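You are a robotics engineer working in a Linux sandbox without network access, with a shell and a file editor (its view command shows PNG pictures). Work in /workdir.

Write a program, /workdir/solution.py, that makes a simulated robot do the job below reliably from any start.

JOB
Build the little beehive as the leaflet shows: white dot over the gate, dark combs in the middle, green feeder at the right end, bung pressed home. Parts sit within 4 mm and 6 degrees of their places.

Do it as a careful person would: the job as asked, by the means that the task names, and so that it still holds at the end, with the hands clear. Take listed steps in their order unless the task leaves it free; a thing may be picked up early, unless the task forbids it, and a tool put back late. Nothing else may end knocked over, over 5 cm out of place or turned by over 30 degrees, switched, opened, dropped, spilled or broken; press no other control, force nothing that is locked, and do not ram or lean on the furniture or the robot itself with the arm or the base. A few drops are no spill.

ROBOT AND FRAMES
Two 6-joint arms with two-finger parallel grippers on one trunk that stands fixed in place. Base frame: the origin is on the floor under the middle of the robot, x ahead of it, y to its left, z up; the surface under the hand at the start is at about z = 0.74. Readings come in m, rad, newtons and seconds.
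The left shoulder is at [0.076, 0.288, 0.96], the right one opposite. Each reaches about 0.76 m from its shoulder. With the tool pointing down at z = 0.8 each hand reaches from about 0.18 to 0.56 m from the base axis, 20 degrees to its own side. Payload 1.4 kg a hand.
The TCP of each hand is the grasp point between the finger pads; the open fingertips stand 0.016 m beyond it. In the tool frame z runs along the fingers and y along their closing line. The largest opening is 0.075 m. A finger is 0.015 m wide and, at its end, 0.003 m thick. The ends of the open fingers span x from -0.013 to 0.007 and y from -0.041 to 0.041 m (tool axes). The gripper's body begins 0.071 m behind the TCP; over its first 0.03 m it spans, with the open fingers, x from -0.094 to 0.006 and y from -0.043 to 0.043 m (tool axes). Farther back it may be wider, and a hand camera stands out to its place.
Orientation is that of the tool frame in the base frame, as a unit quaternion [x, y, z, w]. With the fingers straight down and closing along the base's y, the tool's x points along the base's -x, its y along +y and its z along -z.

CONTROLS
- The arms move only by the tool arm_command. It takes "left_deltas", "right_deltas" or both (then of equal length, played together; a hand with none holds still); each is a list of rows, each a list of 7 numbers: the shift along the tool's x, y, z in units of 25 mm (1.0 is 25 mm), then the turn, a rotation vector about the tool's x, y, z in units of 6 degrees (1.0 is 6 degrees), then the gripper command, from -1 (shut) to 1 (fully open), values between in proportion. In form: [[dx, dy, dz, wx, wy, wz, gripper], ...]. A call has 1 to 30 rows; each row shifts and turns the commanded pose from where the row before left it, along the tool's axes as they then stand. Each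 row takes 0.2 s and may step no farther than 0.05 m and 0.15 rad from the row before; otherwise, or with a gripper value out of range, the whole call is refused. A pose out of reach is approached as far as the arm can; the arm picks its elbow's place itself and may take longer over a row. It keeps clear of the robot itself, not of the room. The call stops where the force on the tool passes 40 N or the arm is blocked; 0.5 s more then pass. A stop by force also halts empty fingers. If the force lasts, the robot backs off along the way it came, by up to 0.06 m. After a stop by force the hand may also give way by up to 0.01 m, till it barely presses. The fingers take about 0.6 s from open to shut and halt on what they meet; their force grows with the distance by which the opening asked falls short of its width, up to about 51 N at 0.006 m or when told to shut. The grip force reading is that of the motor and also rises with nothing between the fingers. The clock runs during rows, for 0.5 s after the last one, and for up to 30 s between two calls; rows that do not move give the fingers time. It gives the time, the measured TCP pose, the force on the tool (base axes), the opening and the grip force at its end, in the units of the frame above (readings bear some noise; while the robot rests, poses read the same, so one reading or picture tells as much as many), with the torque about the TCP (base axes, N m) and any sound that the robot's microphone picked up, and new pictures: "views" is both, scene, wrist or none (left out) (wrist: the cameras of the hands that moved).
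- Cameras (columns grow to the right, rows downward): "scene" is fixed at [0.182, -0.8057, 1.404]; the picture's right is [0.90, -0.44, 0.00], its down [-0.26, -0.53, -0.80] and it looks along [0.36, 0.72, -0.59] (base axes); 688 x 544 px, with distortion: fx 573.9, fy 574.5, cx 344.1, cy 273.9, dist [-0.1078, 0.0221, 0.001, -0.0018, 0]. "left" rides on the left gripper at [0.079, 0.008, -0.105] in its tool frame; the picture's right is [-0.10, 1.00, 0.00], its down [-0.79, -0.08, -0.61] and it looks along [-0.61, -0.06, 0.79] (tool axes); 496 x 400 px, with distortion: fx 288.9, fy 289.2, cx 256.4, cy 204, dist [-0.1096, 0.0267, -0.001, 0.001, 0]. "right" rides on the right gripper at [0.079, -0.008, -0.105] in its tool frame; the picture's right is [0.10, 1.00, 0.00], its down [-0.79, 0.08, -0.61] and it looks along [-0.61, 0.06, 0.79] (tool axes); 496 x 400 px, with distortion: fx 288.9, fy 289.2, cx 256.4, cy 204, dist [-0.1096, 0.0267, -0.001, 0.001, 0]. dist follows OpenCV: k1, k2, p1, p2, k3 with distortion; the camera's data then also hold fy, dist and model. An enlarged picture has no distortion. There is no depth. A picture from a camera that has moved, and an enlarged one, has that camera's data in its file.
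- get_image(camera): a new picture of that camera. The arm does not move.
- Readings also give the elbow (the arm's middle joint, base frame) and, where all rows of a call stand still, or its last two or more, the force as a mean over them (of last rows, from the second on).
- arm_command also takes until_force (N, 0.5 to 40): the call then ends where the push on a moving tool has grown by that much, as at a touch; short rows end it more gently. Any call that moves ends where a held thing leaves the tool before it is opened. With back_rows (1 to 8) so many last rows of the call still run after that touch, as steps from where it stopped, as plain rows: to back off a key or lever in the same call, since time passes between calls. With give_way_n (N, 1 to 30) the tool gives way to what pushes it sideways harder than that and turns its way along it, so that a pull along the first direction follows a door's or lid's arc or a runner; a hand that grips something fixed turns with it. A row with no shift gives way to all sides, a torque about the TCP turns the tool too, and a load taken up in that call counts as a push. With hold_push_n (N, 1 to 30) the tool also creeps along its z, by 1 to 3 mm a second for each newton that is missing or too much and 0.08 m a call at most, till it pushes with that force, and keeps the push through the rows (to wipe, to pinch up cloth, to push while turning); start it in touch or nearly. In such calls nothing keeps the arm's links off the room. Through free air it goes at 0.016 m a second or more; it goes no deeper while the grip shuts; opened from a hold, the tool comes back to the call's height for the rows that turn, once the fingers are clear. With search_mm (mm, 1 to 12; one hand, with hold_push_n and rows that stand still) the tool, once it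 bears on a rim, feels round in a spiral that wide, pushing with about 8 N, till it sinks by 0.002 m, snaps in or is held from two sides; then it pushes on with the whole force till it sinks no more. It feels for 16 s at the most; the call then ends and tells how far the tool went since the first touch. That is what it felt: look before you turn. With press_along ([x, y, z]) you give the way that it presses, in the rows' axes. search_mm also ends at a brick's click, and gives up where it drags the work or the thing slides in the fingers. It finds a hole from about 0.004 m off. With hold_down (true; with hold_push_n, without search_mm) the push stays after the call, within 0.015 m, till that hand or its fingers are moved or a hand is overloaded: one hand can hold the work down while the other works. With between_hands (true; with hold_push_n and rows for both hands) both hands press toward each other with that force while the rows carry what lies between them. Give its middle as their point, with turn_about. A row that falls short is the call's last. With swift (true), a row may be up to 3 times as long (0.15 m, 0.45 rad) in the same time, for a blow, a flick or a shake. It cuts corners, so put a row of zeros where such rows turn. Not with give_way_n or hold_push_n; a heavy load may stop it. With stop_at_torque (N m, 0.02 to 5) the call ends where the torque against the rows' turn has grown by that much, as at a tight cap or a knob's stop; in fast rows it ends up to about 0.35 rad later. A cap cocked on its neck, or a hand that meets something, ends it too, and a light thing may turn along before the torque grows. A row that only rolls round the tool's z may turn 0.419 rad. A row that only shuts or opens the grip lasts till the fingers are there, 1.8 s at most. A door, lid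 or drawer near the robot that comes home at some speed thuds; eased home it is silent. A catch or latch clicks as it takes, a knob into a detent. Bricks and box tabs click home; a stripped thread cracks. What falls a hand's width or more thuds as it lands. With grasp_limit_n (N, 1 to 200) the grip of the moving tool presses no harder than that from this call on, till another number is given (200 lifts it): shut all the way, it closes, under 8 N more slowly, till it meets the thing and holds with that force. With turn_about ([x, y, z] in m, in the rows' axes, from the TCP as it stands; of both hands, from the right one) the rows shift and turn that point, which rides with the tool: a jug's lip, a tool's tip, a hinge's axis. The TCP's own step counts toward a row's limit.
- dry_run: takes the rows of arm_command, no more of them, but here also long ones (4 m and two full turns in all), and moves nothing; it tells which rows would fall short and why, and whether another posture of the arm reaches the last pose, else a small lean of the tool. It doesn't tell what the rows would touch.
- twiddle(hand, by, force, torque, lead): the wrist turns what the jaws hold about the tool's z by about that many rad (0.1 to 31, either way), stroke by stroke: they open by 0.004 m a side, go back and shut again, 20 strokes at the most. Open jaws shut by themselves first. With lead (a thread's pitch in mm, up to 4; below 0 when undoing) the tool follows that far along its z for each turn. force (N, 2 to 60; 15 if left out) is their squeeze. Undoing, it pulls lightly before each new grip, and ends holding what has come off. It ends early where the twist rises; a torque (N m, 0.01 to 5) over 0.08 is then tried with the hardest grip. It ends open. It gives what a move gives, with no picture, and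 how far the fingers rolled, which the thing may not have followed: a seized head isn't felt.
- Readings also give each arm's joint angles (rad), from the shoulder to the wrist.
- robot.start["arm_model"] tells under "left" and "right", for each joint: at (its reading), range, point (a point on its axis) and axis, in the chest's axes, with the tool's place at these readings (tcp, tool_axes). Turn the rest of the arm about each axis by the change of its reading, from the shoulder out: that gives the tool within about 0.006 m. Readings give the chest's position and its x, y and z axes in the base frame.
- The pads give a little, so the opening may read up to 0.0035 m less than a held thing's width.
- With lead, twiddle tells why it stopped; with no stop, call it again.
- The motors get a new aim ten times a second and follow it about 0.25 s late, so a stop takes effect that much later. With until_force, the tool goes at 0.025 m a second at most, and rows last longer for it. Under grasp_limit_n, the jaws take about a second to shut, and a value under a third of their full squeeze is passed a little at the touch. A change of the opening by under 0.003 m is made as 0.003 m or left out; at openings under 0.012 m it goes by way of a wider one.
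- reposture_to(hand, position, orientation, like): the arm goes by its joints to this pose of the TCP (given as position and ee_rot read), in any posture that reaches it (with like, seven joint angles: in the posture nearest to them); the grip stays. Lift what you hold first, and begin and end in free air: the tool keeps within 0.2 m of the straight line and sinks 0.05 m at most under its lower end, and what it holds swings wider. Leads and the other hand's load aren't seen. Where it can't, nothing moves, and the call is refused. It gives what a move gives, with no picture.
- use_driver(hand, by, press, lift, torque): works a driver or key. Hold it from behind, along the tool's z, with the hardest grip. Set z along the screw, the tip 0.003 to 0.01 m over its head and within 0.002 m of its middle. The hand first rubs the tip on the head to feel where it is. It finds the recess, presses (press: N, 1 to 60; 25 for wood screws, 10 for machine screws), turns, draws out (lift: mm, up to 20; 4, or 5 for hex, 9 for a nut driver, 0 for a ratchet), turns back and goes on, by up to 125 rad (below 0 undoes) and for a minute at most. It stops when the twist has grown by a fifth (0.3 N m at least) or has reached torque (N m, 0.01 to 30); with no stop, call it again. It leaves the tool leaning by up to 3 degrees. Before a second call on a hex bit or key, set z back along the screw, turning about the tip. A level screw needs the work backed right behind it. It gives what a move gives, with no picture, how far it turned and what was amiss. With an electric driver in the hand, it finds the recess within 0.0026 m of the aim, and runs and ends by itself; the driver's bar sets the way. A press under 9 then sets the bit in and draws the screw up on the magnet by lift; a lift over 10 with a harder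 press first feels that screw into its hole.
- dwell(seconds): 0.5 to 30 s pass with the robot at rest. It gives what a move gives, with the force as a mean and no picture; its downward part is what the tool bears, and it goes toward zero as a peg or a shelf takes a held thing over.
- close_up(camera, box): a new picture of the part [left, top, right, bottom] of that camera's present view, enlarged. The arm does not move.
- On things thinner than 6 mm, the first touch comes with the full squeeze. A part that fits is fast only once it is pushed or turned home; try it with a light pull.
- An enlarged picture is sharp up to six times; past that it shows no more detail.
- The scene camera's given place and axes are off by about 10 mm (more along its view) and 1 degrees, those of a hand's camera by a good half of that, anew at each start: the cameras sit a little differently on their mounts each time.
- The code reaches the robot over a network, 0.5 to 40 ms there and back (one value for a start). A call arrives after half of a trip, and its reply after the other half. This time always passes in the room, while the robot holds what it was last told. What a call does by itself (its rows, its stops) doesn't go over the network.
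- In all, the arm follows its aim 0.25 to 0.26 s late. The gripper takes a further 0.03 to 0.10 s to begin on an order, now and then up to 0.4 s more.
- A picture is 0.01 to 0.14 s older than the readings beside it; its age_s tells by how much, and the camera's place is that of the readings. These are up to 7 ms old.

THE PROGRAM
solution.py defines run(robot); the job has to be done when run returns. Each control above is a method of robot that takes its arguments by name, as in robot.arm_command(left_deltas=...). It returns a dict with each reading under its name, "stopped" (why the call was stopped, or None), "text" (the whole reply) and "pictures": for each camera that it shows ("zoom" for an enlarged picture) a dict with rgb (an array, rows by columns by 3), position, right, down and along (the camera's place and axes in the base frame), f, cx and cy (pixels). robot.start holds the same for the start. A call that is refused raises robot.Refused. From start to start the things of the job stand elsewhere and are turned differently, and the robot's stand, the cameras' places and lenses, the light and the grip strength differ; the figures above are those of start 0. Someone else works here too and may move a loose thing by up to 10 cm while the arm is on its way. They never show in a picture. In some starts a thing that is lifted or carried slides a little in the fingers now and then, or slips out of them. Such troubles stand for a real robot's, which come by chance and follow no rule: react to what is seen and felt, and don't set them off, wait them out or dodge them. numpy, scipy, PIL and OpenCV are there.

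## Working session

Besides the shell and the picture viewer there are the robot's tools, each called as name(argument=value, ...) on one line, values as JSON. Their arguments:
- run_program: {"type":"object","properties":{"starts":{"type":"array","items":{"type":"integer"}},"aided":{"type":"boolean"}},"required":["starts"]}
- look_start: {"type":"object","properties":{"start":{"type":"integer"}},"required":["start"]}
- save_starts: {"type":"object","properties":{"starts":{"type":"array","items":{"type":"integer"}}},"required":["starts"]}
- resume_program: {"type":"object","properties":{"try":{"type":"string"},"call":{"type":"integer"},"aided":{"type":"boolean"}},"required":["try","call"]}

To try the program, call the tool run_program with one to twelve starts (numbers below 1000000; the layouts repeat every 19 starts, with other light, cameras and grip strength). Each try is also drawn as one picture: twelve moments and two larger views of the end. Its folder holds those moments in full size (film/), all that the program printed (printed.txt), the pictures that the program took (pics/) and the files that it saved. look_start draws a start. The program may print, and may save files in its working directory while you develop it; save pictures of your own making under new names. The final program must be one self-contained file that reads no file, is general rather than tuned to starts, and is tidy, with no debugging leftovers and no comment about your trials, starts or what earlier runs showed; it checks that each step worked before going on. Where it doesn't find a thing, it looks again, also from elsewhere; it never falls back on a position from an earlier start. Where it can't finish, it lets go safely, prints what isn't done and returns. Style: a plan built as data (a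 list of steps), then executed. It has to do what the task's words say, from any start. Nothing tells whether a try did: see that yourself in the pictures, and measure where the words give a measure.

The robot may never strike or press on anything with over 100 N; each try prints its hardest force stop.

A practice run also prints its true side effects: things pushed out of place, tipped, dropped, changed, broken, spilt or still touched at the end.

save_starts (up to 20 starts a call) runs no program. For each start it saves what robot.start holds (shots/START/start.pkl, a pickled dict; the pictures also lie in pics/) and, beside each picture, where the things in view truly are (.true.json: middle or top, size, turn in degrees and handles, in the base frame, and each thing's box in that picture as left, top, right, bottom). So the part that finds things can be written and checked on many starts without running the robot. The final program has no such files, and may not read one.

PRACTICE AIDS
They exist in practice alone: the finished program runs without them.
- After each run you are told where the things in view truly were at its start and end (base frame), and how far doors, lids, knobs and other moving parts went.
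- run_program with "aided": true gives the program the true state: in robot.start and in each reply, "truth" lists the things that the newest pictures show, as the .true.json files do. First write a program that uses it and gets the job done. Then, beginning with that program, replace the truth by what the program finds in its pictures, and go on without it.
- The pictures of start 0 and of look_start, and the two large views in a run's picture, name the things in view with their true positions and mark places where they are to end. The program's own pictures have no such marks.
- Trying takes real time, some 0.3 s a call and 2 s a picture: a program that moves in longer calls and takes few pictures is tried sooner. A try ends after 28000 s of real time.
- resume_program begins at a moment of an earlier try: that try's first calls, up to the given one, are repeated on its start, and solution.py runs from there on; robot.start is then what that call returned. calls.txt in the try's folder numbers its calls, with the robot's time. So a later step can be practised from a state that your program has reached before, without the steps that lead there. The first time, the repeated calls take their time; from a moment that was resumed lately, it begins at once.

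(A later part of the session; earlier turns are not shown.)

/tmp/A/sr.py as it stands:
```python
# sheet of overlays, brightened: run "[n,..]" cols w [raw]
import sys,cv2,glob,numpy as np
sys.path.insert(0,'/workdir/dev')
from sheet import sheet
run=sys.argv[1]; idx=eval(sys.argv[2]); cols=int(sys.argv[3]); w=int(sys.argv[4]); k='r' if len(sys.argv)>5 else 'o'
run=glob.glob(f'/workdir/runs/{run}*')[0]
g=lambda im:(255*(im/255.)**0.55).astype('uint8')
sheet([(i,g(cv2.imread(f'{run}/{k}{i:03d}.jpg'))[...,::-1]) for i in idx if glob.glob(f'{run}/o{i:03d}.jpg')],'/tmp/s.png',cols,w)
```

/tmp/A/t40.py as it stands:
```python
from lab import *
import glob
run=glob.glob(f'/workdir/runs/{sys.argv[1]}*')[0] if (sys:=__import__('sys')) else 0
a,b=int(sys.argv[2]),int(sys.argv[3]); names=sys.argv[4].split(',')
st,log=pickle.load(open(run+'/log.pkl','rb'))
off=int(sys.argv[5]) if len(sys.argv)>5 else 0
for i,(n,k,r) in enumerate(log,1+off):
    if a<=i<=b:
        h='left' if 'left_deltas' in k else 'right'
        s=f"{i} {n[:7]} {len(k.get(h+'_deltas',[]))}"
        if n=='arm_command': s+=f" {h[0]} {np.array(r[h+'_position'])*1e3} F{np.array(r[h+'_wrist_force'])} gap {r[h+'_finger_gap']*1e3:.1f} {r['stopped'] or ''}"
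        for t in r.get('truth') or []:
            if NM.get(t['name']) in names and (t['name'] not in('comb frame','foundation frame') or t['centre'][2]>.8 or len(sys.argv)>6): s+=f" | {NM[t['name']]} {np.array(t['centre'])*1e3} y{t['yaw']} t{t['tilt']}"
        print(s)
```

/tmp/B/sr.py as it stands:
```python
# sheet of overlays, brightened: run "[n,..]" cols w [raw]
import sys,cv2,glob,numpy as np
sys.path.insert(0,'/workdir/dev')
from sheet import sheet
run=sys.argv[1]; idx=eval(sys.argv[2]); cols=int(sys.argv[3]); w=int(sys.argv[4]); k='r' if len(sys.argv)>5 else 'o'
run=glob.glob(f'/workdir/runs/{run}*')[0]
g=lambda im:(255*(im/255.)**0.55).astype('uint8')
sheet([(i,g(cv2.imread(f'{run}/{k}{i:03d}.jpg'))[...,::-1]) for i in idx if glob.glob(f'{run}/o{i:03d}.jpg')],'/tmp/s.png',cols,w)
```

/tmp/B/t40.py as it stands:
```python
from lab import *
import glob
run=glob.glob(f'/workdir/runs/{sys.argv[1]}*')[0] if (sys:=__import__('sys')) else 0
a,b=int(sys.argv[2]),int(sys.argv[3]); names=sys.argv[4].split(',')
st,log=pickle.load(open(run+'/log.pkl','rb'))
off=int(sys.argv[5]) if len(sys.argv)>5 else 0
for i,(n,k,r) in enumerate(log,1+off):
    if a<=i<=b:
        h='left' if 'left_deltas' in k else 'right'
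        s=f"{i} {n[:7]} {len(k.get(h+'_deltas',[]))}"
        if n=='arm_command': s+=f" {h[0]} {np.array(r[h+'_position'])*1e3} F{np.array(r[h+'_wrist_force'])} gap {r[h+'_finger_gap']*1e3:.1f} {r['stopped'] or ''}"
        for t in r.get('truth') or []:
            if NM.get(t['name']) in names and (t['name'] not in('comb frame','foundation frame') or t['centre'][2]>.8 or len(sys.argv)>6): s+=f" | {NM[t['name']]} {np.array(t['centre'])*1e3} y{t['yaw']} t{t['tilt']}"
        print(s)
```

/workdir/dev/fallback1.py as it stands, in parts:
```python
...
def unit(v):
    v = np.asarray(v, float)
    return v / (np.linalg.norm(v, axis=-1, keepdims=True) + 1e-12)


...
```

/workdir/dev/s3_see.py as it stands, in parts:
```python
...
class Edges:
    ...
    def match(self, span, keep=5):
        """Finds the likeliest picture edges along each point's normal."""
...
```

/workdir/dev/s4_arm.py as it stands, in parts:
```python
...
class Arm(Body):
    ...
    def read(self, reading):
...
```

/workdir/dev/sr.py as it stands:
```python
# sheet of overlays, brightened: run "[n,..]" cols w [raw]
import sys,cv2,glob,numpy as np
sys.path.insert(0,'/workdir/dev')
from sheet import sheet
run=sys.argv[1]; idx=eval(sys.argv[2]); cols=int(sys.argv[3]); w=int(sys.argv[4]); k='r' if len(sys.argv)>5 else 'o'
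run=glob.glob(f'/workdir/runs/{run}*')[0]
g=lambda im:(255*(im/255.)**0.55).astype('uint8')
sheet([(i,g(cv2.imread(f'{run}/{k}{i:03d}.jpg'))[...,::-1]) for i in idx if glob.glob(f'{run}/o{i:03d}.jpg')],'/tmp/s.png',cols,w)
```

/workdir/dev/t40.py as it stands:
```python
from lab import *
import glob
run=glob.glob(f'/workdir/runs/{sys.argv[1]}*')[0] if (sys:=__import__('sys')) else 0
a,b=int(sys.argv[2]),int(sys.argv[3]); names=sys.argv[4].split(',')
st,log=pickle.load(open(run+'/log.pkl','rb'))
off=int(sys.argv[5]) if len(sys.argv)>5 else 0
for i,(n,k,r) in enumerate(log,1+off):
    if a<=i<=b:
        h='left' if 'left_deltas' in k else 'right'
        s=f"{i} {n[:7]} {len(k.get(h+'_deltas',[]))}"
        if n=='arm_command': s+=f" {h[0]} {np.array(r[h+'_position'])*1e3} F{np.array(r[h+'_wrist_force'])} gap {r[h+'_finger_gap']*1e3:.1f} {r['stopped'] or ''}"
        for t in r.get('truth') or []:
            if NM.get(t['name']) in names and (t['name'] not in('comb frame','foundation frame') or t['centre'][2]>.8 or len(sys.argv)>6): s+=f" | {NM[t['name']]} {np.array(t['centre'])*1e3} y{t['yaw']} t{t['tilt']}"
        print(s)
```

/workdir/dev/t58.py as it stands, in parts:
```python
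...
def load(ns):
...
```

```bash
cd /workdir/dev; f(){ awk -v a=$2 -v b=$3 '{n=substr($1,2)+0; if(n>=a && n<=b) print}' ../runs/042_start$1/log.txt | grep -v "best of" | cut -c1-170; echo; }; f 2111 415 470; f 2117 452 495; f 2125 507 540
```

```text
[415 891s 1036]   o167  
[415 891s 1037] ROUTE roof (618,-285,739,86) r54[-39   0]~-40>(550,0,856,82) 12.6
[421 913s 1053]   o169  
[422 916s 1054] at grasp [-0.4 -0.5 -0.5 -0.3  0.1 -0.1]
[423 918s 1056] gap 0.0218
[426 919s 1059]   o171 box:0.6/28/0.3 roo:0.9/308/0.8 cro:0.3/53/0.2 righ[ 0.2 -0.3 -2.2  0.2  0.1  0.4] roof[-16.3   0.9  -1.2  -0.2   0.7  -0.3] BAD crown board
[426 919s 1060]   o173 box:0.6/28/0.3 roo:0.9/312/0.8 roof[-16.7   0.8  -1.2  -0.2   0.7  -0.3] 
[429 922s 1064]   o175 roo:1.0/336/0.9 cro:0.7/41/0.4 rack[-0.8 10.8 -0.1 -0.   0.  -1.1] 
[429 922s 1064] ROUTE roof (624,-286,805,46) >(550,0,856,82) 2.5
[433 937s 1085]   o177 box:0.2/50/0.3 roo:0.8/237/0.7 gat:0.2/24/0.3 flo:0.3/67/0.3 righ[-2.  -0.4 -2.   0.  -0.4 -0.5] BAD box gate floor
[433 937s 1085]   o179 roo:0.8/237/0.7 righ[-2.  -0.4 -2.   0.  -0.4 -0.5] 
[433 937s 1085]   o181 roo:0.8/240/0.8 floo[-10.6   2.1   0.1   0.    0.    2.5] 
[433 937s 1085] MISHAP out of reach
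[438 950s 1099]   o183 roo:0.8/278/0.8 
[440 962s 1112] ROUTE roof (552,0,940,82) =(350,-60,920,80)l70[30  0]>(554,11,856,84) 12.2
[444 973s 1129]   o185 roo:0.9/239/0.9 
[448 985s 1141]   o187 roo:1.0/178/0.9 
[449 987s 1144] at grasp [ 0.1 -0.6 -0.4  0.   0.1 -0. ]
[450 989s 1145] gap 0.0218
[458 1003s 1162]   o189 roo:0.9/155/0.6 roof[-2.4 -0.1  1.4 -0.1  0.6 -0.3] 
[462 1016s 1180]   o191 roo:0.3/214/0.0 flo:0.4/65/0.4 roof[ 1.9  1.1 -2.5  0.3 -0.8  0. ] BAD roof
[462 1016s 1180]   o193 cro:0.0/51/0.1 flo:0.4/65/0.4 BAD crown board
[462 1016s 1180]   o195 flo:0.4/65/0.4 
[462 1016s 1181]   o197 roo:0.9/211/0.7 flo:0.5/66/0.4 
[462 1016s 1181] MISHAP out of reach
[466 1029s 1193]   o199 roo:0.9/282/0.9 roof[-1.3 -1.   1.6 -0.8  0.5 -0.1] 
[468 1040s 1202] ROUTE roof (547,16,935,85) =(350,-60,920,80)r62[-30   0]>(554,11,856,84) 11.0

[452 902s 1043]   o190  
[452 902s 1043] ROUTE roof (785,-305,738,-5) r70[-30   0]=(350,-60,920,80)l62[30  0]>(631,-9,856,135) 13.2
[456 912s 1054]   o192 roo:0.2/247/0.1 rac:0.4/50/0.4 BAD roof
[456 912s 1054]   o194 rac:0.4/50/0.4 
[456 912s 1054]   o196 roo:0.5/219/0.1 rac:0.4/50/0.4 righ[ 1.9  0.4  1.2 -0.  -0.3  0.1] roof[-18.8  20.6   0.3   0.    0.    1. ] 
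[459 919s 1058] at grasp [ 0.6  0.4 -1.6 -0.  -0.  -0.2]
[460 920s 1059] gap 0.0218
[463 924s 1064]   o198 roo:0.8/133/0.8 rac:0.1/46/0.2 righ[ 1.1  2.3 -1.1 -0.   0.1  0. ] roof[-9.   2.6 -5.   0.4  3.3  1.3] BAD rack
[463 924s 1065]   o200 roo:0.8/133/0.8 righ[ 1.1  2.3 -1.  -0.   0.1  0. ] roof[-9.   2.6 -5.   0.4  3.3  1.3] 
[468 942s 1085]   o202 roo:0.3/132/0.1 rac:0.1/53/0.2 roof[ 0.  -2.4  1.2 -0.7 -0.3 -1.5] BAD roof rack
[468 942s 1085]   o204  
[468 942s 1086]   o206 roo:0.9/144/0.8 
[472 955s 1100]   o208 roo:0.9/218/0.9 rac:0.1/72/0.1 BAD rack
[472 955s 1101]   o210 roo:0.9/219/0.9 
[474 960s 1105] at grasp [-0.8  1.1 -1.2 -0.2  0.2  0.1]
[475 966s 1110] gap 0.0273
[475 966s 1110] MISHAP the fingers missed the roof
[480 975s 1120]   o212 roo:0.8/245/0.8 rac:0.1/72/0.1 BAD rack
[480 975s 1121]   o214 roo:0.8/245/0.8 
[482 986s 1133] ROUTE roof (351,-83,924,78) =(350,-60,920,80)l62[39  0]>(631,-9,856,135) 12.4
[485 991s 1140]   o216 roo:0.9/138/0.8 rac:0.1/48/0.2 BAD rack
[485 991s 1140]   o218 roo:0.9/138/0.8 
[489 1002s 1151]   o220 roo:0.9/225/0.9 rac:0.1/48/0.2 BAD rack
[489 1002s 1152]   o222 roo:0.9/225/0.9 
[491 1007s 1156] at grasp [ 0.6 -0.  -0.5 -0.4  0.  -0.2]
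[492 1008s 1157] gap 0.0218

[507 1058s 1126]   o185  
[507 1058s 1127] ROUTE roof (755,-343,739,97) r70[39  0]~50>(670,23,857,-112) 23.5
[514 1088s 1146]   o187  righ[ 1.3  1.7 -1.2 -0.2  0.2  0.2] 
[516 1093s 1148] at grasp [ 0.9 -0.1  0.6  0.  -0.  -0. ]
[517 1094s 1150] gap 0.0509
[517 1094s 1150] MISHAP the fingers missed the roof
[528 1129s 1169]   o189  roof[-14.1  -2.5   0.7  -0.1   0.1  10.4] 
[534 1151s 1180]   o191  
[536 1161s 1186] ROUTE roof (759,-357,740,107) r70[39  0]~28>(670,23,857,-112) 22.6
```

```bash
cd /workdir/dev; python3 sr.py 042_start2111 "[168,170,172,176,178,182,192,198]" 4 400; cp /tmp/s.png /tmp/s1.png; python3 sr.py 042_start2117 "[191,192,193,197,198,199,206,207,210,211,214,215]" 4 400; python3 t40.py 042_start2125 513 518 roof | cut -c1-220; python3 t40.py 042_start2117 472 476 roof | cut -c1-220
```

```text
513 get_ima 0 | roof [ 749. -342.  785.] y-84.0 t0
514 close_u 0 | roof [ 749. -342.  785.] y-84.0 t0
515 arm_com 6 r [ 746.  -330.5  870. ] F[-2.4 -0.2 -0.2] gap 74.9  | roof [ 749. -342.  785.] y-84.0 t0
516 arm_com 9 r [ 745.1 -329.9  829.1] F[-1.5 -0.6  0. ] gap 74.9  | roof [ 749. -342.  785.] y-84.0 t0
517 arm_com 3 r [ 743.4 -332.9  829.2] F[ 0.9  1.7 -0.4] gap 50.9  | roof [ 753. -355.  785.] y-73.0 t0
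518 arm_com 3 l [ 326.6  373.  1007.6] F[-0.3 -0.4  0.1] gap 30.0  | roof [ 753. -355.  785.] y-73.0 t0
472 close_u 0 | roof [350. -86. 968.] y-102.0 t4
473 arm_com 9 l [ 357.6  -47.1 1006.4] F[ 1.3 -0.3  1.1] gap 46.0  | roof [350. -86. 968.] y-102.0 t4
474 arm_com 6 l [ 356.4  -46.4 1004. ] F[-0.5  0.   0.9] gap 46.0  | roof [350. -86. 968.] y-102.0 t4
475 arm_com 3 l [ 356.   -46.4 1004. ] F[ 0.4 -0.1  0.1] gap 27.3  | roof [350. -87. 968.] y-102.0 t4
476 arm_com 3 l [ 356.1  -46.3 1004. ] F[-0.3 -0.1  0.3] gap 41.4  | roof [350. -87. 968.] y-102.0 t4
```

View /tmp/s1.png

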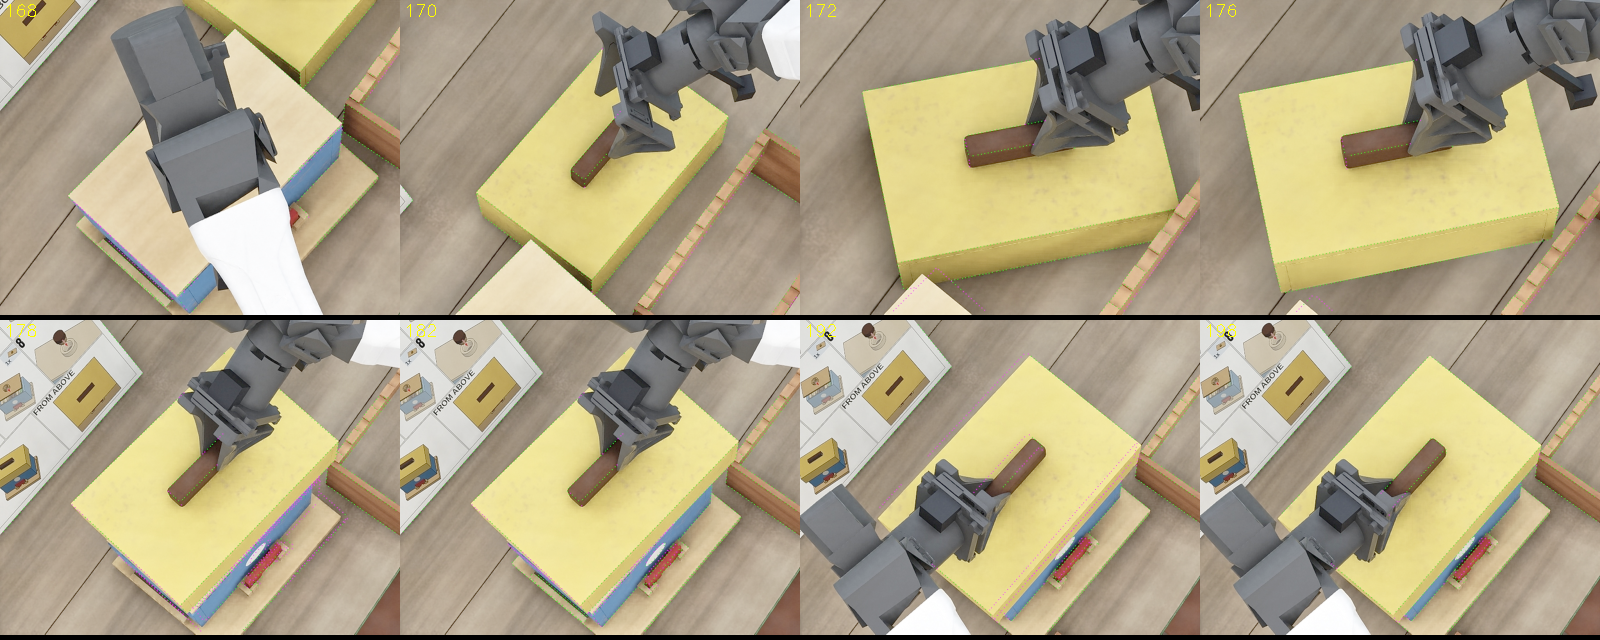

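View /tmp/s.png

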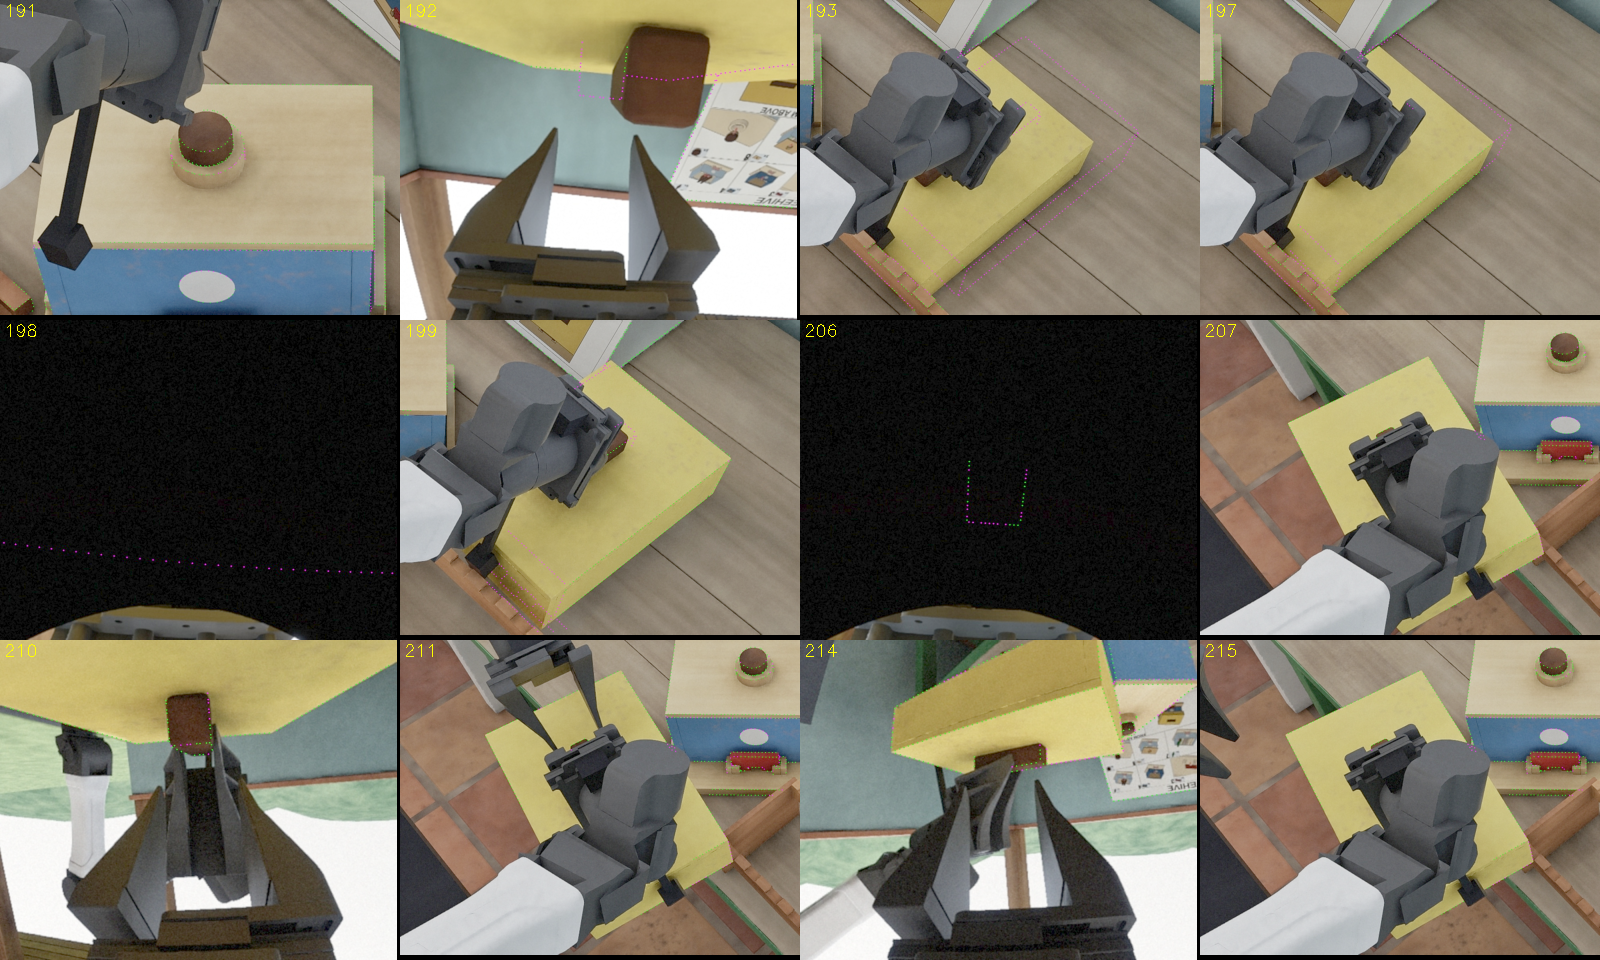

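```bash
cd /workdir/dev; python3 t40.py 042_start2117 448 464 roof,rack | cut -c1-200; for s in 2115 2117; do ./lg.sh 042_start$s 400 | grep "left\|ROUTE roof"; done; cat > /tmp/a7.py <<'E'
import glob,re
import numpy as np
for nm in('roof','crow'):
  out=[]
  for d in sorted(glob.glob('/workdir/runs/0[234]*')):
    try: L=open(d+'/log.txt',errors='ignore').read().split('\n')
    except: continue
    if int(d.split('/')[-1][:3])<27: continue
    name=None
    for l in L:
        m=re.match(r'\[(\d+) \d+s \d+\] (\S+) ?(.*)',l)
        if not m: continue
        n,tag,rest=m.groups()
        if tag=='ROUTE': name=rest[:4]
        if tag=='left' and name==nm and '| err [' in rest:
            v=np.array([float(x) for x in re.findall(r'-?\d+\.?\d*',rest.split('|')[0])]); e=np.array([float(x) for x in re.findall(r'-?\d+\.?\d*',rest.split('|')[1])])
            out.append((np.hypot(*v[:2]).round(1),np.hypot(*(v[:2]-e[:2])).round(1)))
  print(nm,' '.join(f'{a}|{b}' for a,b in sorted(out)))
E
python3 /tmp/a7.py; sed -n '/^def roof_shape/,/^def /p;/^def crown_shape/,/^def /p;/^def box_shape/,/^def /p' s2_shape.py
```

```text
448 arm_com 25 r [621.7  -8.4 934.2] F[-7.5 -3.5  0.9] gap 0.0  | roof [ 737. -281.  785.] y176.0 t0 | rack [ 522. -291.  789.] y-93.0 t0
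449 arm_com 3 r [622.2  -8.7 936.2] F[-0.1 -1.2 -1. ] gap 0.0  | roof [ 737. -281.  785.] y176.0 t0 | rack [ 522. -291.  789.] y-93.0 t0
450 arm_com 9 r [621.3  -9.9 977.5] F[0.6 0.9 0. ] gap 0.0  | roof [ 737. -281.  785.] y176.0 t0 | rack [ 522. -291.  789.] y-93.0 t0
451 get_ima 0 | roof [ 737. -281.  785.] y176.0 t0 | rack [ 522. -291.  789.] y-93.0 t0
452 close_u 0 | roof [ 737. -281.  785.] y176.0 t0 | rack [ 522. -291.  789.] y-93.0 t0
453 arm_com 30 r [ 761.6 -266.3  905.4] F[0.3 0.4 1.2] gap 45.8  | roof [ 737. -281.  785.] y176.0 t0 | rack [ 522. -291.  789.] y-93.0 t0
454 arm_com 10 r [ 748.3 -305.5  873.5] F[ 2.4  0.5 -0.8] gap 45.8  | roof [ 737. -281.  785.] y176.0 t0 | rack [ 522. -291.  789.] y-93.0 t0
455 get_ima 0 | roof [ 737. -281.  785.] y176.0 t0 | rack [ 522. -291.  789.] y-93.0 t0
456 close_u 0 | roof [ 737. -281.  785.] y176.0 t0 | rack [ 522. -291.  789.] y-93.0 t0
457 arm_com 6 r [ 733.3 -286.   875.5] F[ 2.9  0.2 -0.3] gap 45.8  | roof [ 737. -281.  785.] y176.0 t0 | rack [ 507. -286.  789.] y-91.0 t0
458 arm_com 8 r [ 733.8 -286.8  841.4] F[ 1.5  0.  -0.8] gap 45.8  | roof [ 737. -281.  785.] y176.0 t0 | rack [ 507. -286.  789.] y-91.0 t0
459 arm_com 6 r [ 733.7 -285.8  840.9] F[2.7 0.9 0.4] gap 45.8  | roof [ 737. -281.  785.] y176.0 t0 | rack [ 507. -286.  789.] y-91.0 t0
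460 arm_com 3 r [ 733.7 -285.7  840.9] F[ 3.  -0.1 -0.2] gap 21.8  | roof [ 737. -281.  785.] y176.0 t0 | rack [ 507. -286.  789.] y-91.0 t0
461 arm_com 13 r [ 721.9 -286.1  890.7] F[ 1.4  1.5 -1.8] gap 21.8 stopped in row 13 (right hand): the arm was blocked; the commanded pose is now the measured one | roof [ 722. -282.  835.] y176.0 t4 
462 get_ima 0 | roof [ 722. -282.  834.] y176.0 t4 | rack [ 499. -286.  789.] y-91.0 t0
463 close_u 0 | roof [ 721. -282.  834.] y176.0 t4 | rack [ 499. -286.  789.] y-91.0 t0
464 arm_com 30 r [ 564.  -185.7 1043.9] F[ 5.  -0.1 -3.7] gap 21.8  | roof [ 572. -184.  987.] y-146.0 t3 | rack [ 498. -287.  789.] y-91.0 t0
[405 843s 909] ROUTE roof (609,-271,739,102) r54[39  0]~15=(350,-60,920,-100)l70[-30   0]>(629,20,856,-74) 21.9
[458 965s 1041] left [ 2.2  0.5  0.3  0.2  0.  -0.5] | err [ 0.4 -1.8  0.3] t0
[471 1017s 1074] ROUTE roof (631,19,855,-75) l70[-30   0]>(629,20,856,-74) 4.0
[508 1077s 1134] left [ 1.7 -0.3  0.5  0.2  0.1 -0.8] | err [ 0.2 -1.7  0.5] t0
[413 822s 954] left [ 1.4  0.2  0.4  0.  -0.   0.3] | err [ 0.  -1.   0.4] t0
[442 886s 1023] left [ 0.   0.2  0.3  0.   0.2 -0.1] | err [-0.2  0.2 -0.2] t0
[452 902s 1043] ROUTE roof (785,-305,738,-5) r70[-30   0]=(350,-60,920,80)l62[30  0]>(631,-9,856,135) 13.2
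[482 986s 1133] ROUTE roof (351,-83,924,78) =(350,-60,920,80)l62[39  0]>(631,-9,856,135) 12.4
[533 1081s 1237] left [-2.2  0.4  1.3 -0.1  0.  -0.1] | err [ 0.2 -2.3  1.2] t0
[545 1128s 1263] ROUTE roof (633,-10,856,135) l70[30  0]>(631,-9,857,135) 4.3
[580 1182s 1313] left [ 0.4  0.1  0.9 -0.2  0.  -0.4] | err [ 0.5 -1.9  0.8] t0
roof 0.4|0.4 0.4|1.1 0.4|2.0 0.4|2.0 0.6|1.0 0.8|1.1 0.9|1.5 1.0|1.6 1.0|2.2 1.0|2.2 1.1|0.4 1.1|1.4 1.1|1.5 1.1|2.2 1.2|0.2 1.2|0.7 1.2|2.6 1.3|1.0 1.3|1.9 1.3|2.5 1.5|2.3 1.6|1.0 1.6|1.1 1.6|2.0 1.7|2.1 1.7|3.9 1.9|3.7 2.0|3.2 2.1|1.1 2.2|2.4 2.2|3.6 2.3|2.6 2.3|2.9 2.4|2.1 2.6|2.1 2.6|2.6 2.6|2.9 2.8|2.3
crow 0.0|0.9 0.1|0.4 0.1|1.3 0.2|1.3 0.3|0.3 0.3|0.8 0.4|0.8 0.4|0.8 0.4|0.9 0.4|1.1 0.4|1.9 0.5|0.6 0.6|0.9 0.6|1.1 0.7|0.8 0.7|1.5 0.8|0.5 0.8|0.8 0.9|1.2 0.9|1.2 0.9|1.5 1.0|0.2 1.0|1.6 1.0|2.2 1.1|0.7 1.3|0.7 1.4|1.8 1.5|2.0 1.6|1.3 1.7|1.8 2.0|1.9 2.1|1.1 2.4|2.8 2.6|2.3
def box_shape():
    walls = [block((-104, 104), (67, 73), (0, 110), BLUE), block((-104, 104), (-73, -67), (10, 110), BLUE)]
    walls += mirrored([block((104, 118), (-73, 73), (0, 110), BLUE), block((24.5, 104), (-73, -67), (0, 10), BLUE)], 0)
    teeth = [prism(1, (59, 67), [(x - 7.4, 97), (x + 7.4, 97), (x + 7.4, 107), (x + 4.5, 110), (x - 4.5, 110),
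                                 (x - 7.4, 107)], PINE) for x in range(-68, 69, 34)]
    teeth += mirrored([prism(1, (59, 67), [(94.6, 97), (104, 97), (104, 110), (97.5, 110), (94.6, 107)], PINE)], 0)
    ledges = [block((-104, 104), (59, 67), (0, 97), PINE), block((-104, 104), (-67, -59), (10, 97), PINE)]
    dot = prism(1, (-73.3, -72), circle(20.3)[:-1] + [0, 65.4], WHITE)
    return Shape(walls + ledges + mirrored(teeth, 1) + [dot])


def frame_shape(wood, half):
def crown_shape():
    outer, inner = circle(26.2), circle(18)
    collar = [prism(2, (8, 24), [outer[k], outer[k + 1], inner[k + 1], inner[k]], PINE) for k in range(24)]
    return Shape([block((-118, 118), (-73, 73), (0, 8), PINE), prism(2, (7, 8.1), inner[:-1], ANY)] + collar)


def roof_shape():
def roof_shape():
    return Shape([block((-130.3, 130.3), (-85.3, 85.3), (0.2, 64.8), YELLOW), block((-48.7, 48.7), (-10.2, 10.2), (64, 89.7), DARK)])


def bung_shape():
```

```bash
cd /workdir/dev; cat > /tmp/a8.py <<'E'
from lab import *
import glob,re
rows=[]
for d in sorted(glob.glob('/workdir/runs/0[234]*')):
    if int(d.split('/')[-1][:3])<27: continue
    try: L=open(d+'/log.txt',errors='ignore').read().split('\n'); st,log=pickle.load(open(d+'/log.pkl','rb'))
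    except: continue
    if 'pictures' not in st or 'scene' not in st['pictures']: continue
    eye=np.array(st['pictures']['scene']['position']); name=None
    for l in L:
        m=re.match(r'\[(\d+) \d+s \d+\] (\S+) ?(.*)',l)
        if not m: continue
        n,tag,rest=m.groups()
        if tag=='ROUTE': name=rest[:4]; R=rest
        if tag=='left' and name=='roof' and '| err [' in rest and int(n)<=len(log):
            v=np.array([float(x) for x in re.findall(r'-?\d+\.?\d*',rest.split('|')[0])]); e=np.array([float(x) for x in re.findall(r'-?\d+\.?\d*',rest.split('|')[1])])[:3]
            tr={t['name']:t for t in log[int(n)-1][2]['truth']}; b=tr['hive box']; r=tr['hive roof']
            w=rz(math.radians(b['yaw']))@e; c=np.array(b['centre']); u=unit((eye-c)*(1,1,0)); el=math.degrees(math.asin(unit(eye-c)[2]))
            off=(np.array(r['centre'])-c)@rz(math.radians(b['yaw']))*1e3
            hand=re.findall(r'([lr])\d+\[',R)[-1] if re.findall(r'([lr])\d+\[',R) else '?'
            rows.append((w@u,w@np.cross(UP,u),w[2],v[2],w[0],w[1]))
            print(d[-8:],hand,'toward %.1f side %.1f up %.1f'%rows[-1][:3],'estz',v[2],'world',w[:2],'el %.0f az %.0f'%(el,math.degrees(math.atan2(u[1],u[0]))),'true off',off[:2])
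r=np.array(rows); print(r.mean(0),r.std(0))
E
PYTHONPATH=.:$PYTHONPATH python3 /tmp/a8.py; python3 t40.py 042_start2117 100 448 roof | awk '{k=$(NF-4) $(NF-3); if (k!=p) print; p=k}' | cut -c1-150 | head
```

```text
_start65 l toward 1.1 side -0.5 up 0.8 estz 0.9 world [-1.  -0.8] el 46 az -115 true off [1.5 1.3]
_start68 r toward 1.0 side -0.5 up 0.7 estz 0.8 world [-0.8 -0.8] el 35 az -111 true off [-1.  2.]
_start70 r toward 0.7 side -0.3 up 0.3 estz 0.4 world [-0.3  0.7] el 50 az 134 true off [-0.1  1. ]
_start72 r toward 1.0 side -0.8 up 0.5 estz 0.6 world [0.3 1.2] el 46 az 114 true off [0. 0.]
start119 l toward 1.3 side -0.4 up 0.0 estz 0.1 world [-0.8  1.1] el 34 az 141 true off [0. 0.]
start145 l toward 0.5 side -0.4 up 0.3 estz 0.4 world [-0.6  0. ] el 77 az -147 true off [-2. -1.]
_start62 l toward 0.4 side 0.3 up -0.1 estz -0.0 world [-0.5 -0. ] el 32 az 143 true off [-1.5 -1.6]
_start62 l toward 0.6 side 0.4 up 0.2 estz 0.2 world [-0.7 -0. ] el 32 az 143 true off [0.3 1. ]
_start71 r toward 0.0 side -0.7 up 0.3 estz 0.4 world [0.1 0.7] el 65 az 167 true off [0. 0.]
_start75 r toward 1.1 side 0.4 up 0.3 estz 0.4 world [-0.8  0.8] el 42 az 113 true off [ 0.5 -0.9]
tart1005 l toward 2.3 side -0.2 up 0.8 estz 0.8 world [-0.6 -2.3] el 37 az -100 true off [0.7 2.1]
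tart1011 l toward 0.2 side 0.2 up 0.4 estz 0.5 world [ 0.1 -0.3] el 49 az -107 true off [-2.2  0.1]
tart1011 l toward 1.0 side 0.3 up 0.6 estz 0.6 world [-0. -1.] el 49 az -107 true off [-0.5 -0.9]
tart1013 l toward 0.2 side -0.2 up 0.7 estz 0.7 world [-0.2  0.3] el 67 az 172 true off [1.2 0.7]
tart1998 l toward 1.5 side -0.1 up 0.6 estz 0.7 world [-0.5 -1.4] el 46 az -105 true off [-2.1 -0.9]
tart1998 l toward 1.0 side 0.0 up 0.0 estz 0.0 world [-0.2 -1. ] el 46 az -105 true off [ 0.1 -1.4]
tart2000 l toward 1.4 side -0.4 up 0.7 estz 0.8 world [-0.5  1.3] el 46 az 128 true off [0.2 1. ]
tart2001 l toward 0.7 side -1.1 up 0.4 estz 0.5 world [0.4 1.2] el 41 az 127 true off [1.2 0.7]
tart2002 l toward 0.8 side 0.3 up 0.4 estz 0.4 world [-0.6 -0.6] el 67 az -157 true off [0.2 1. ]
tart2003 l toward 2.2 side -0.2 up 1.2 estz 1.2 world [-0.4  2.2] el 48 az 106 true off [ 2.8 -0. ]
tart2109 r toward 1.3 side -0.3 up 0.9 estz 0.9 world [-0.7 -1.1] el 32 az -111 true off [-0.2  2. ]
tart2110 r toward -0.7 side 0.1 up 0.6 estz 0.6 world [ 0.6 -0.5] el 72 az 149 true off [0.3 2.2]
tart2110 l toward -0.3 side -0.4 up 0.9 estz 1.0 world [0.5 0.2] el 72 az 149 true off [-0.6 -1.3]
tart2111 l toward -1.2 side 0.3 up -0.1 estz -0.0 world [ 0.7 -1. ] el 74 az 137 true off [-0.7 -1.2]
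tart2112 l toward 2.5 side 0.6 up 1.4 estz 1.5 world [-0.7 -2.5] el 54 az -118 true off [0.9 2.1]
tart2114 l toward 1.6 side -0.1 up 1.2 estz 1.3 world [-0.8 -1.4] el 47 az -113 true off [0.3 1. ]
tart2111 r toward 0.5 side 0.7 up 0.1 estz 0.1 world [-0.8 -0.2] el 75 az 143 true off [-0.2  2. ]
tart2113 l toward 0.3 side 0.2 up 0.3 estz 0.3 world [ 0.1 -0.3] el 52 az -112 true off [-1.7  1. ]
tart2115 l toward 1.8 side -0.5 up 0.3 estz 0.3 world [-1.6 -0.9] el 55 az -135 true off [1.7 2.6]
tart2115 l toward 1.6 side -0.7 up 0.5 estz 0.5 world [-1.6 -0.6] el 55 az -135 true off [1.5 1.7]
tart2117 l toward 2.3 side -0.2 up 1.2 estz 1.3 world [-1.5 -1.8] el 52 az -126 true off [2.1 2.1]
tart2117 l toward 2.0 side 0.2 up 0.8 estz 0.9 world [-1.  -1.7] el 52 az -126 true off [-0.7  2.1]
tart2122 r toward 1.0 side -0.6 up 0.4 estz 0.5 world [-0.1  1.2] el 51 az 128 true off [0. 0.]
tart2125 r toward 2.0 side -0.2 up 0.4 estz 0.5 world [-1.4 -1.4] el 51 az -130 true off [-1.7  1.5]
[ 1.  -0.1  0.5  0.6 -0.5 -0.3] [0.8 0.4 0.4 0.4 0.6 1.1]
100 arm_com 6 l [575.8 -65.9 807.4] F[ 2.1 -0.6 -0.5] gap 6.9  | roof [ 737. -281.  785.] y176.0 t0
```

```bash
cd /workdir; ls; cp -r dev dev_bak9; wc -l dev/s*.py; cat dev/stub.py; cat dev/build.py
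```

```text
dev
dev_bak1
dev_bak2
dev_bak3
dev_bak4
dev_bak5
dev_bak6
dev_bak7
dev_bak8
lay.py
pics
runs
shots
solution.py
start0
   168 dev/s1_kin.py
   185 dev/s2_shape.py
   381 dev/s3_see.py
   334 dev/s4_arm.py
   127 dev/s5_find.py
   505 dev/s6_plan.py
   372 dev/s7_cell.py
   451 dev/s8_job.py
     7 dev/sh.py
    14 dev/sheet.py
     8 dev/sr.py
    16 dev/st.py
     4 dev/stub.py
  2572 total
import sys; sys.path.insert(0,'/workdir/dev')
from lab import *
def run(robot):
    go(robot)
import re,sys
HEAD='''"""Builds the beehive: floor, gate, box, combs, foundations, feeder, crown board, bung and roof.

The parts are found by their colours and then tracked by fitting solid models to the edges in the pictures,
which also tells how far off the readings of the soft arms are. The plan is the list in leaflet_steps().
"""
import contextlib
import itertools
import math

import cv2
import numpy as np
from scipy.optimize import linear_sum_assignment
from scipy.spatial import ConvexHull
from scipy.spatial.transform import Rotation
'''
out=HEAD
for f in 's1_kin s2_shape s3_see s4_arm s5_find s6_plan s7_cell s8_job'.split():
    L=[l for l in open(f'/workdir/dev/{f}.py').read().split('\n') if not l.endswith('#dev') and not re.match(r'(import|from) ',l)]
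    out+='\n\n'+'\n'.join(L).strip('\n')+'\n'
out=re.sub(r'\n{3,}(    )',r'\n\n\1',out)
out=re.sub(r'\n{4,}','\n\n\n',out).replace('reply = self.reply =','reply =')
compile(out,'solution.py','exec')
open(sys.argv[1] if len(sys.argv)>1 else '/workdir/solution.py','w').write(out)
print(out.count('\n'),'lines')
```

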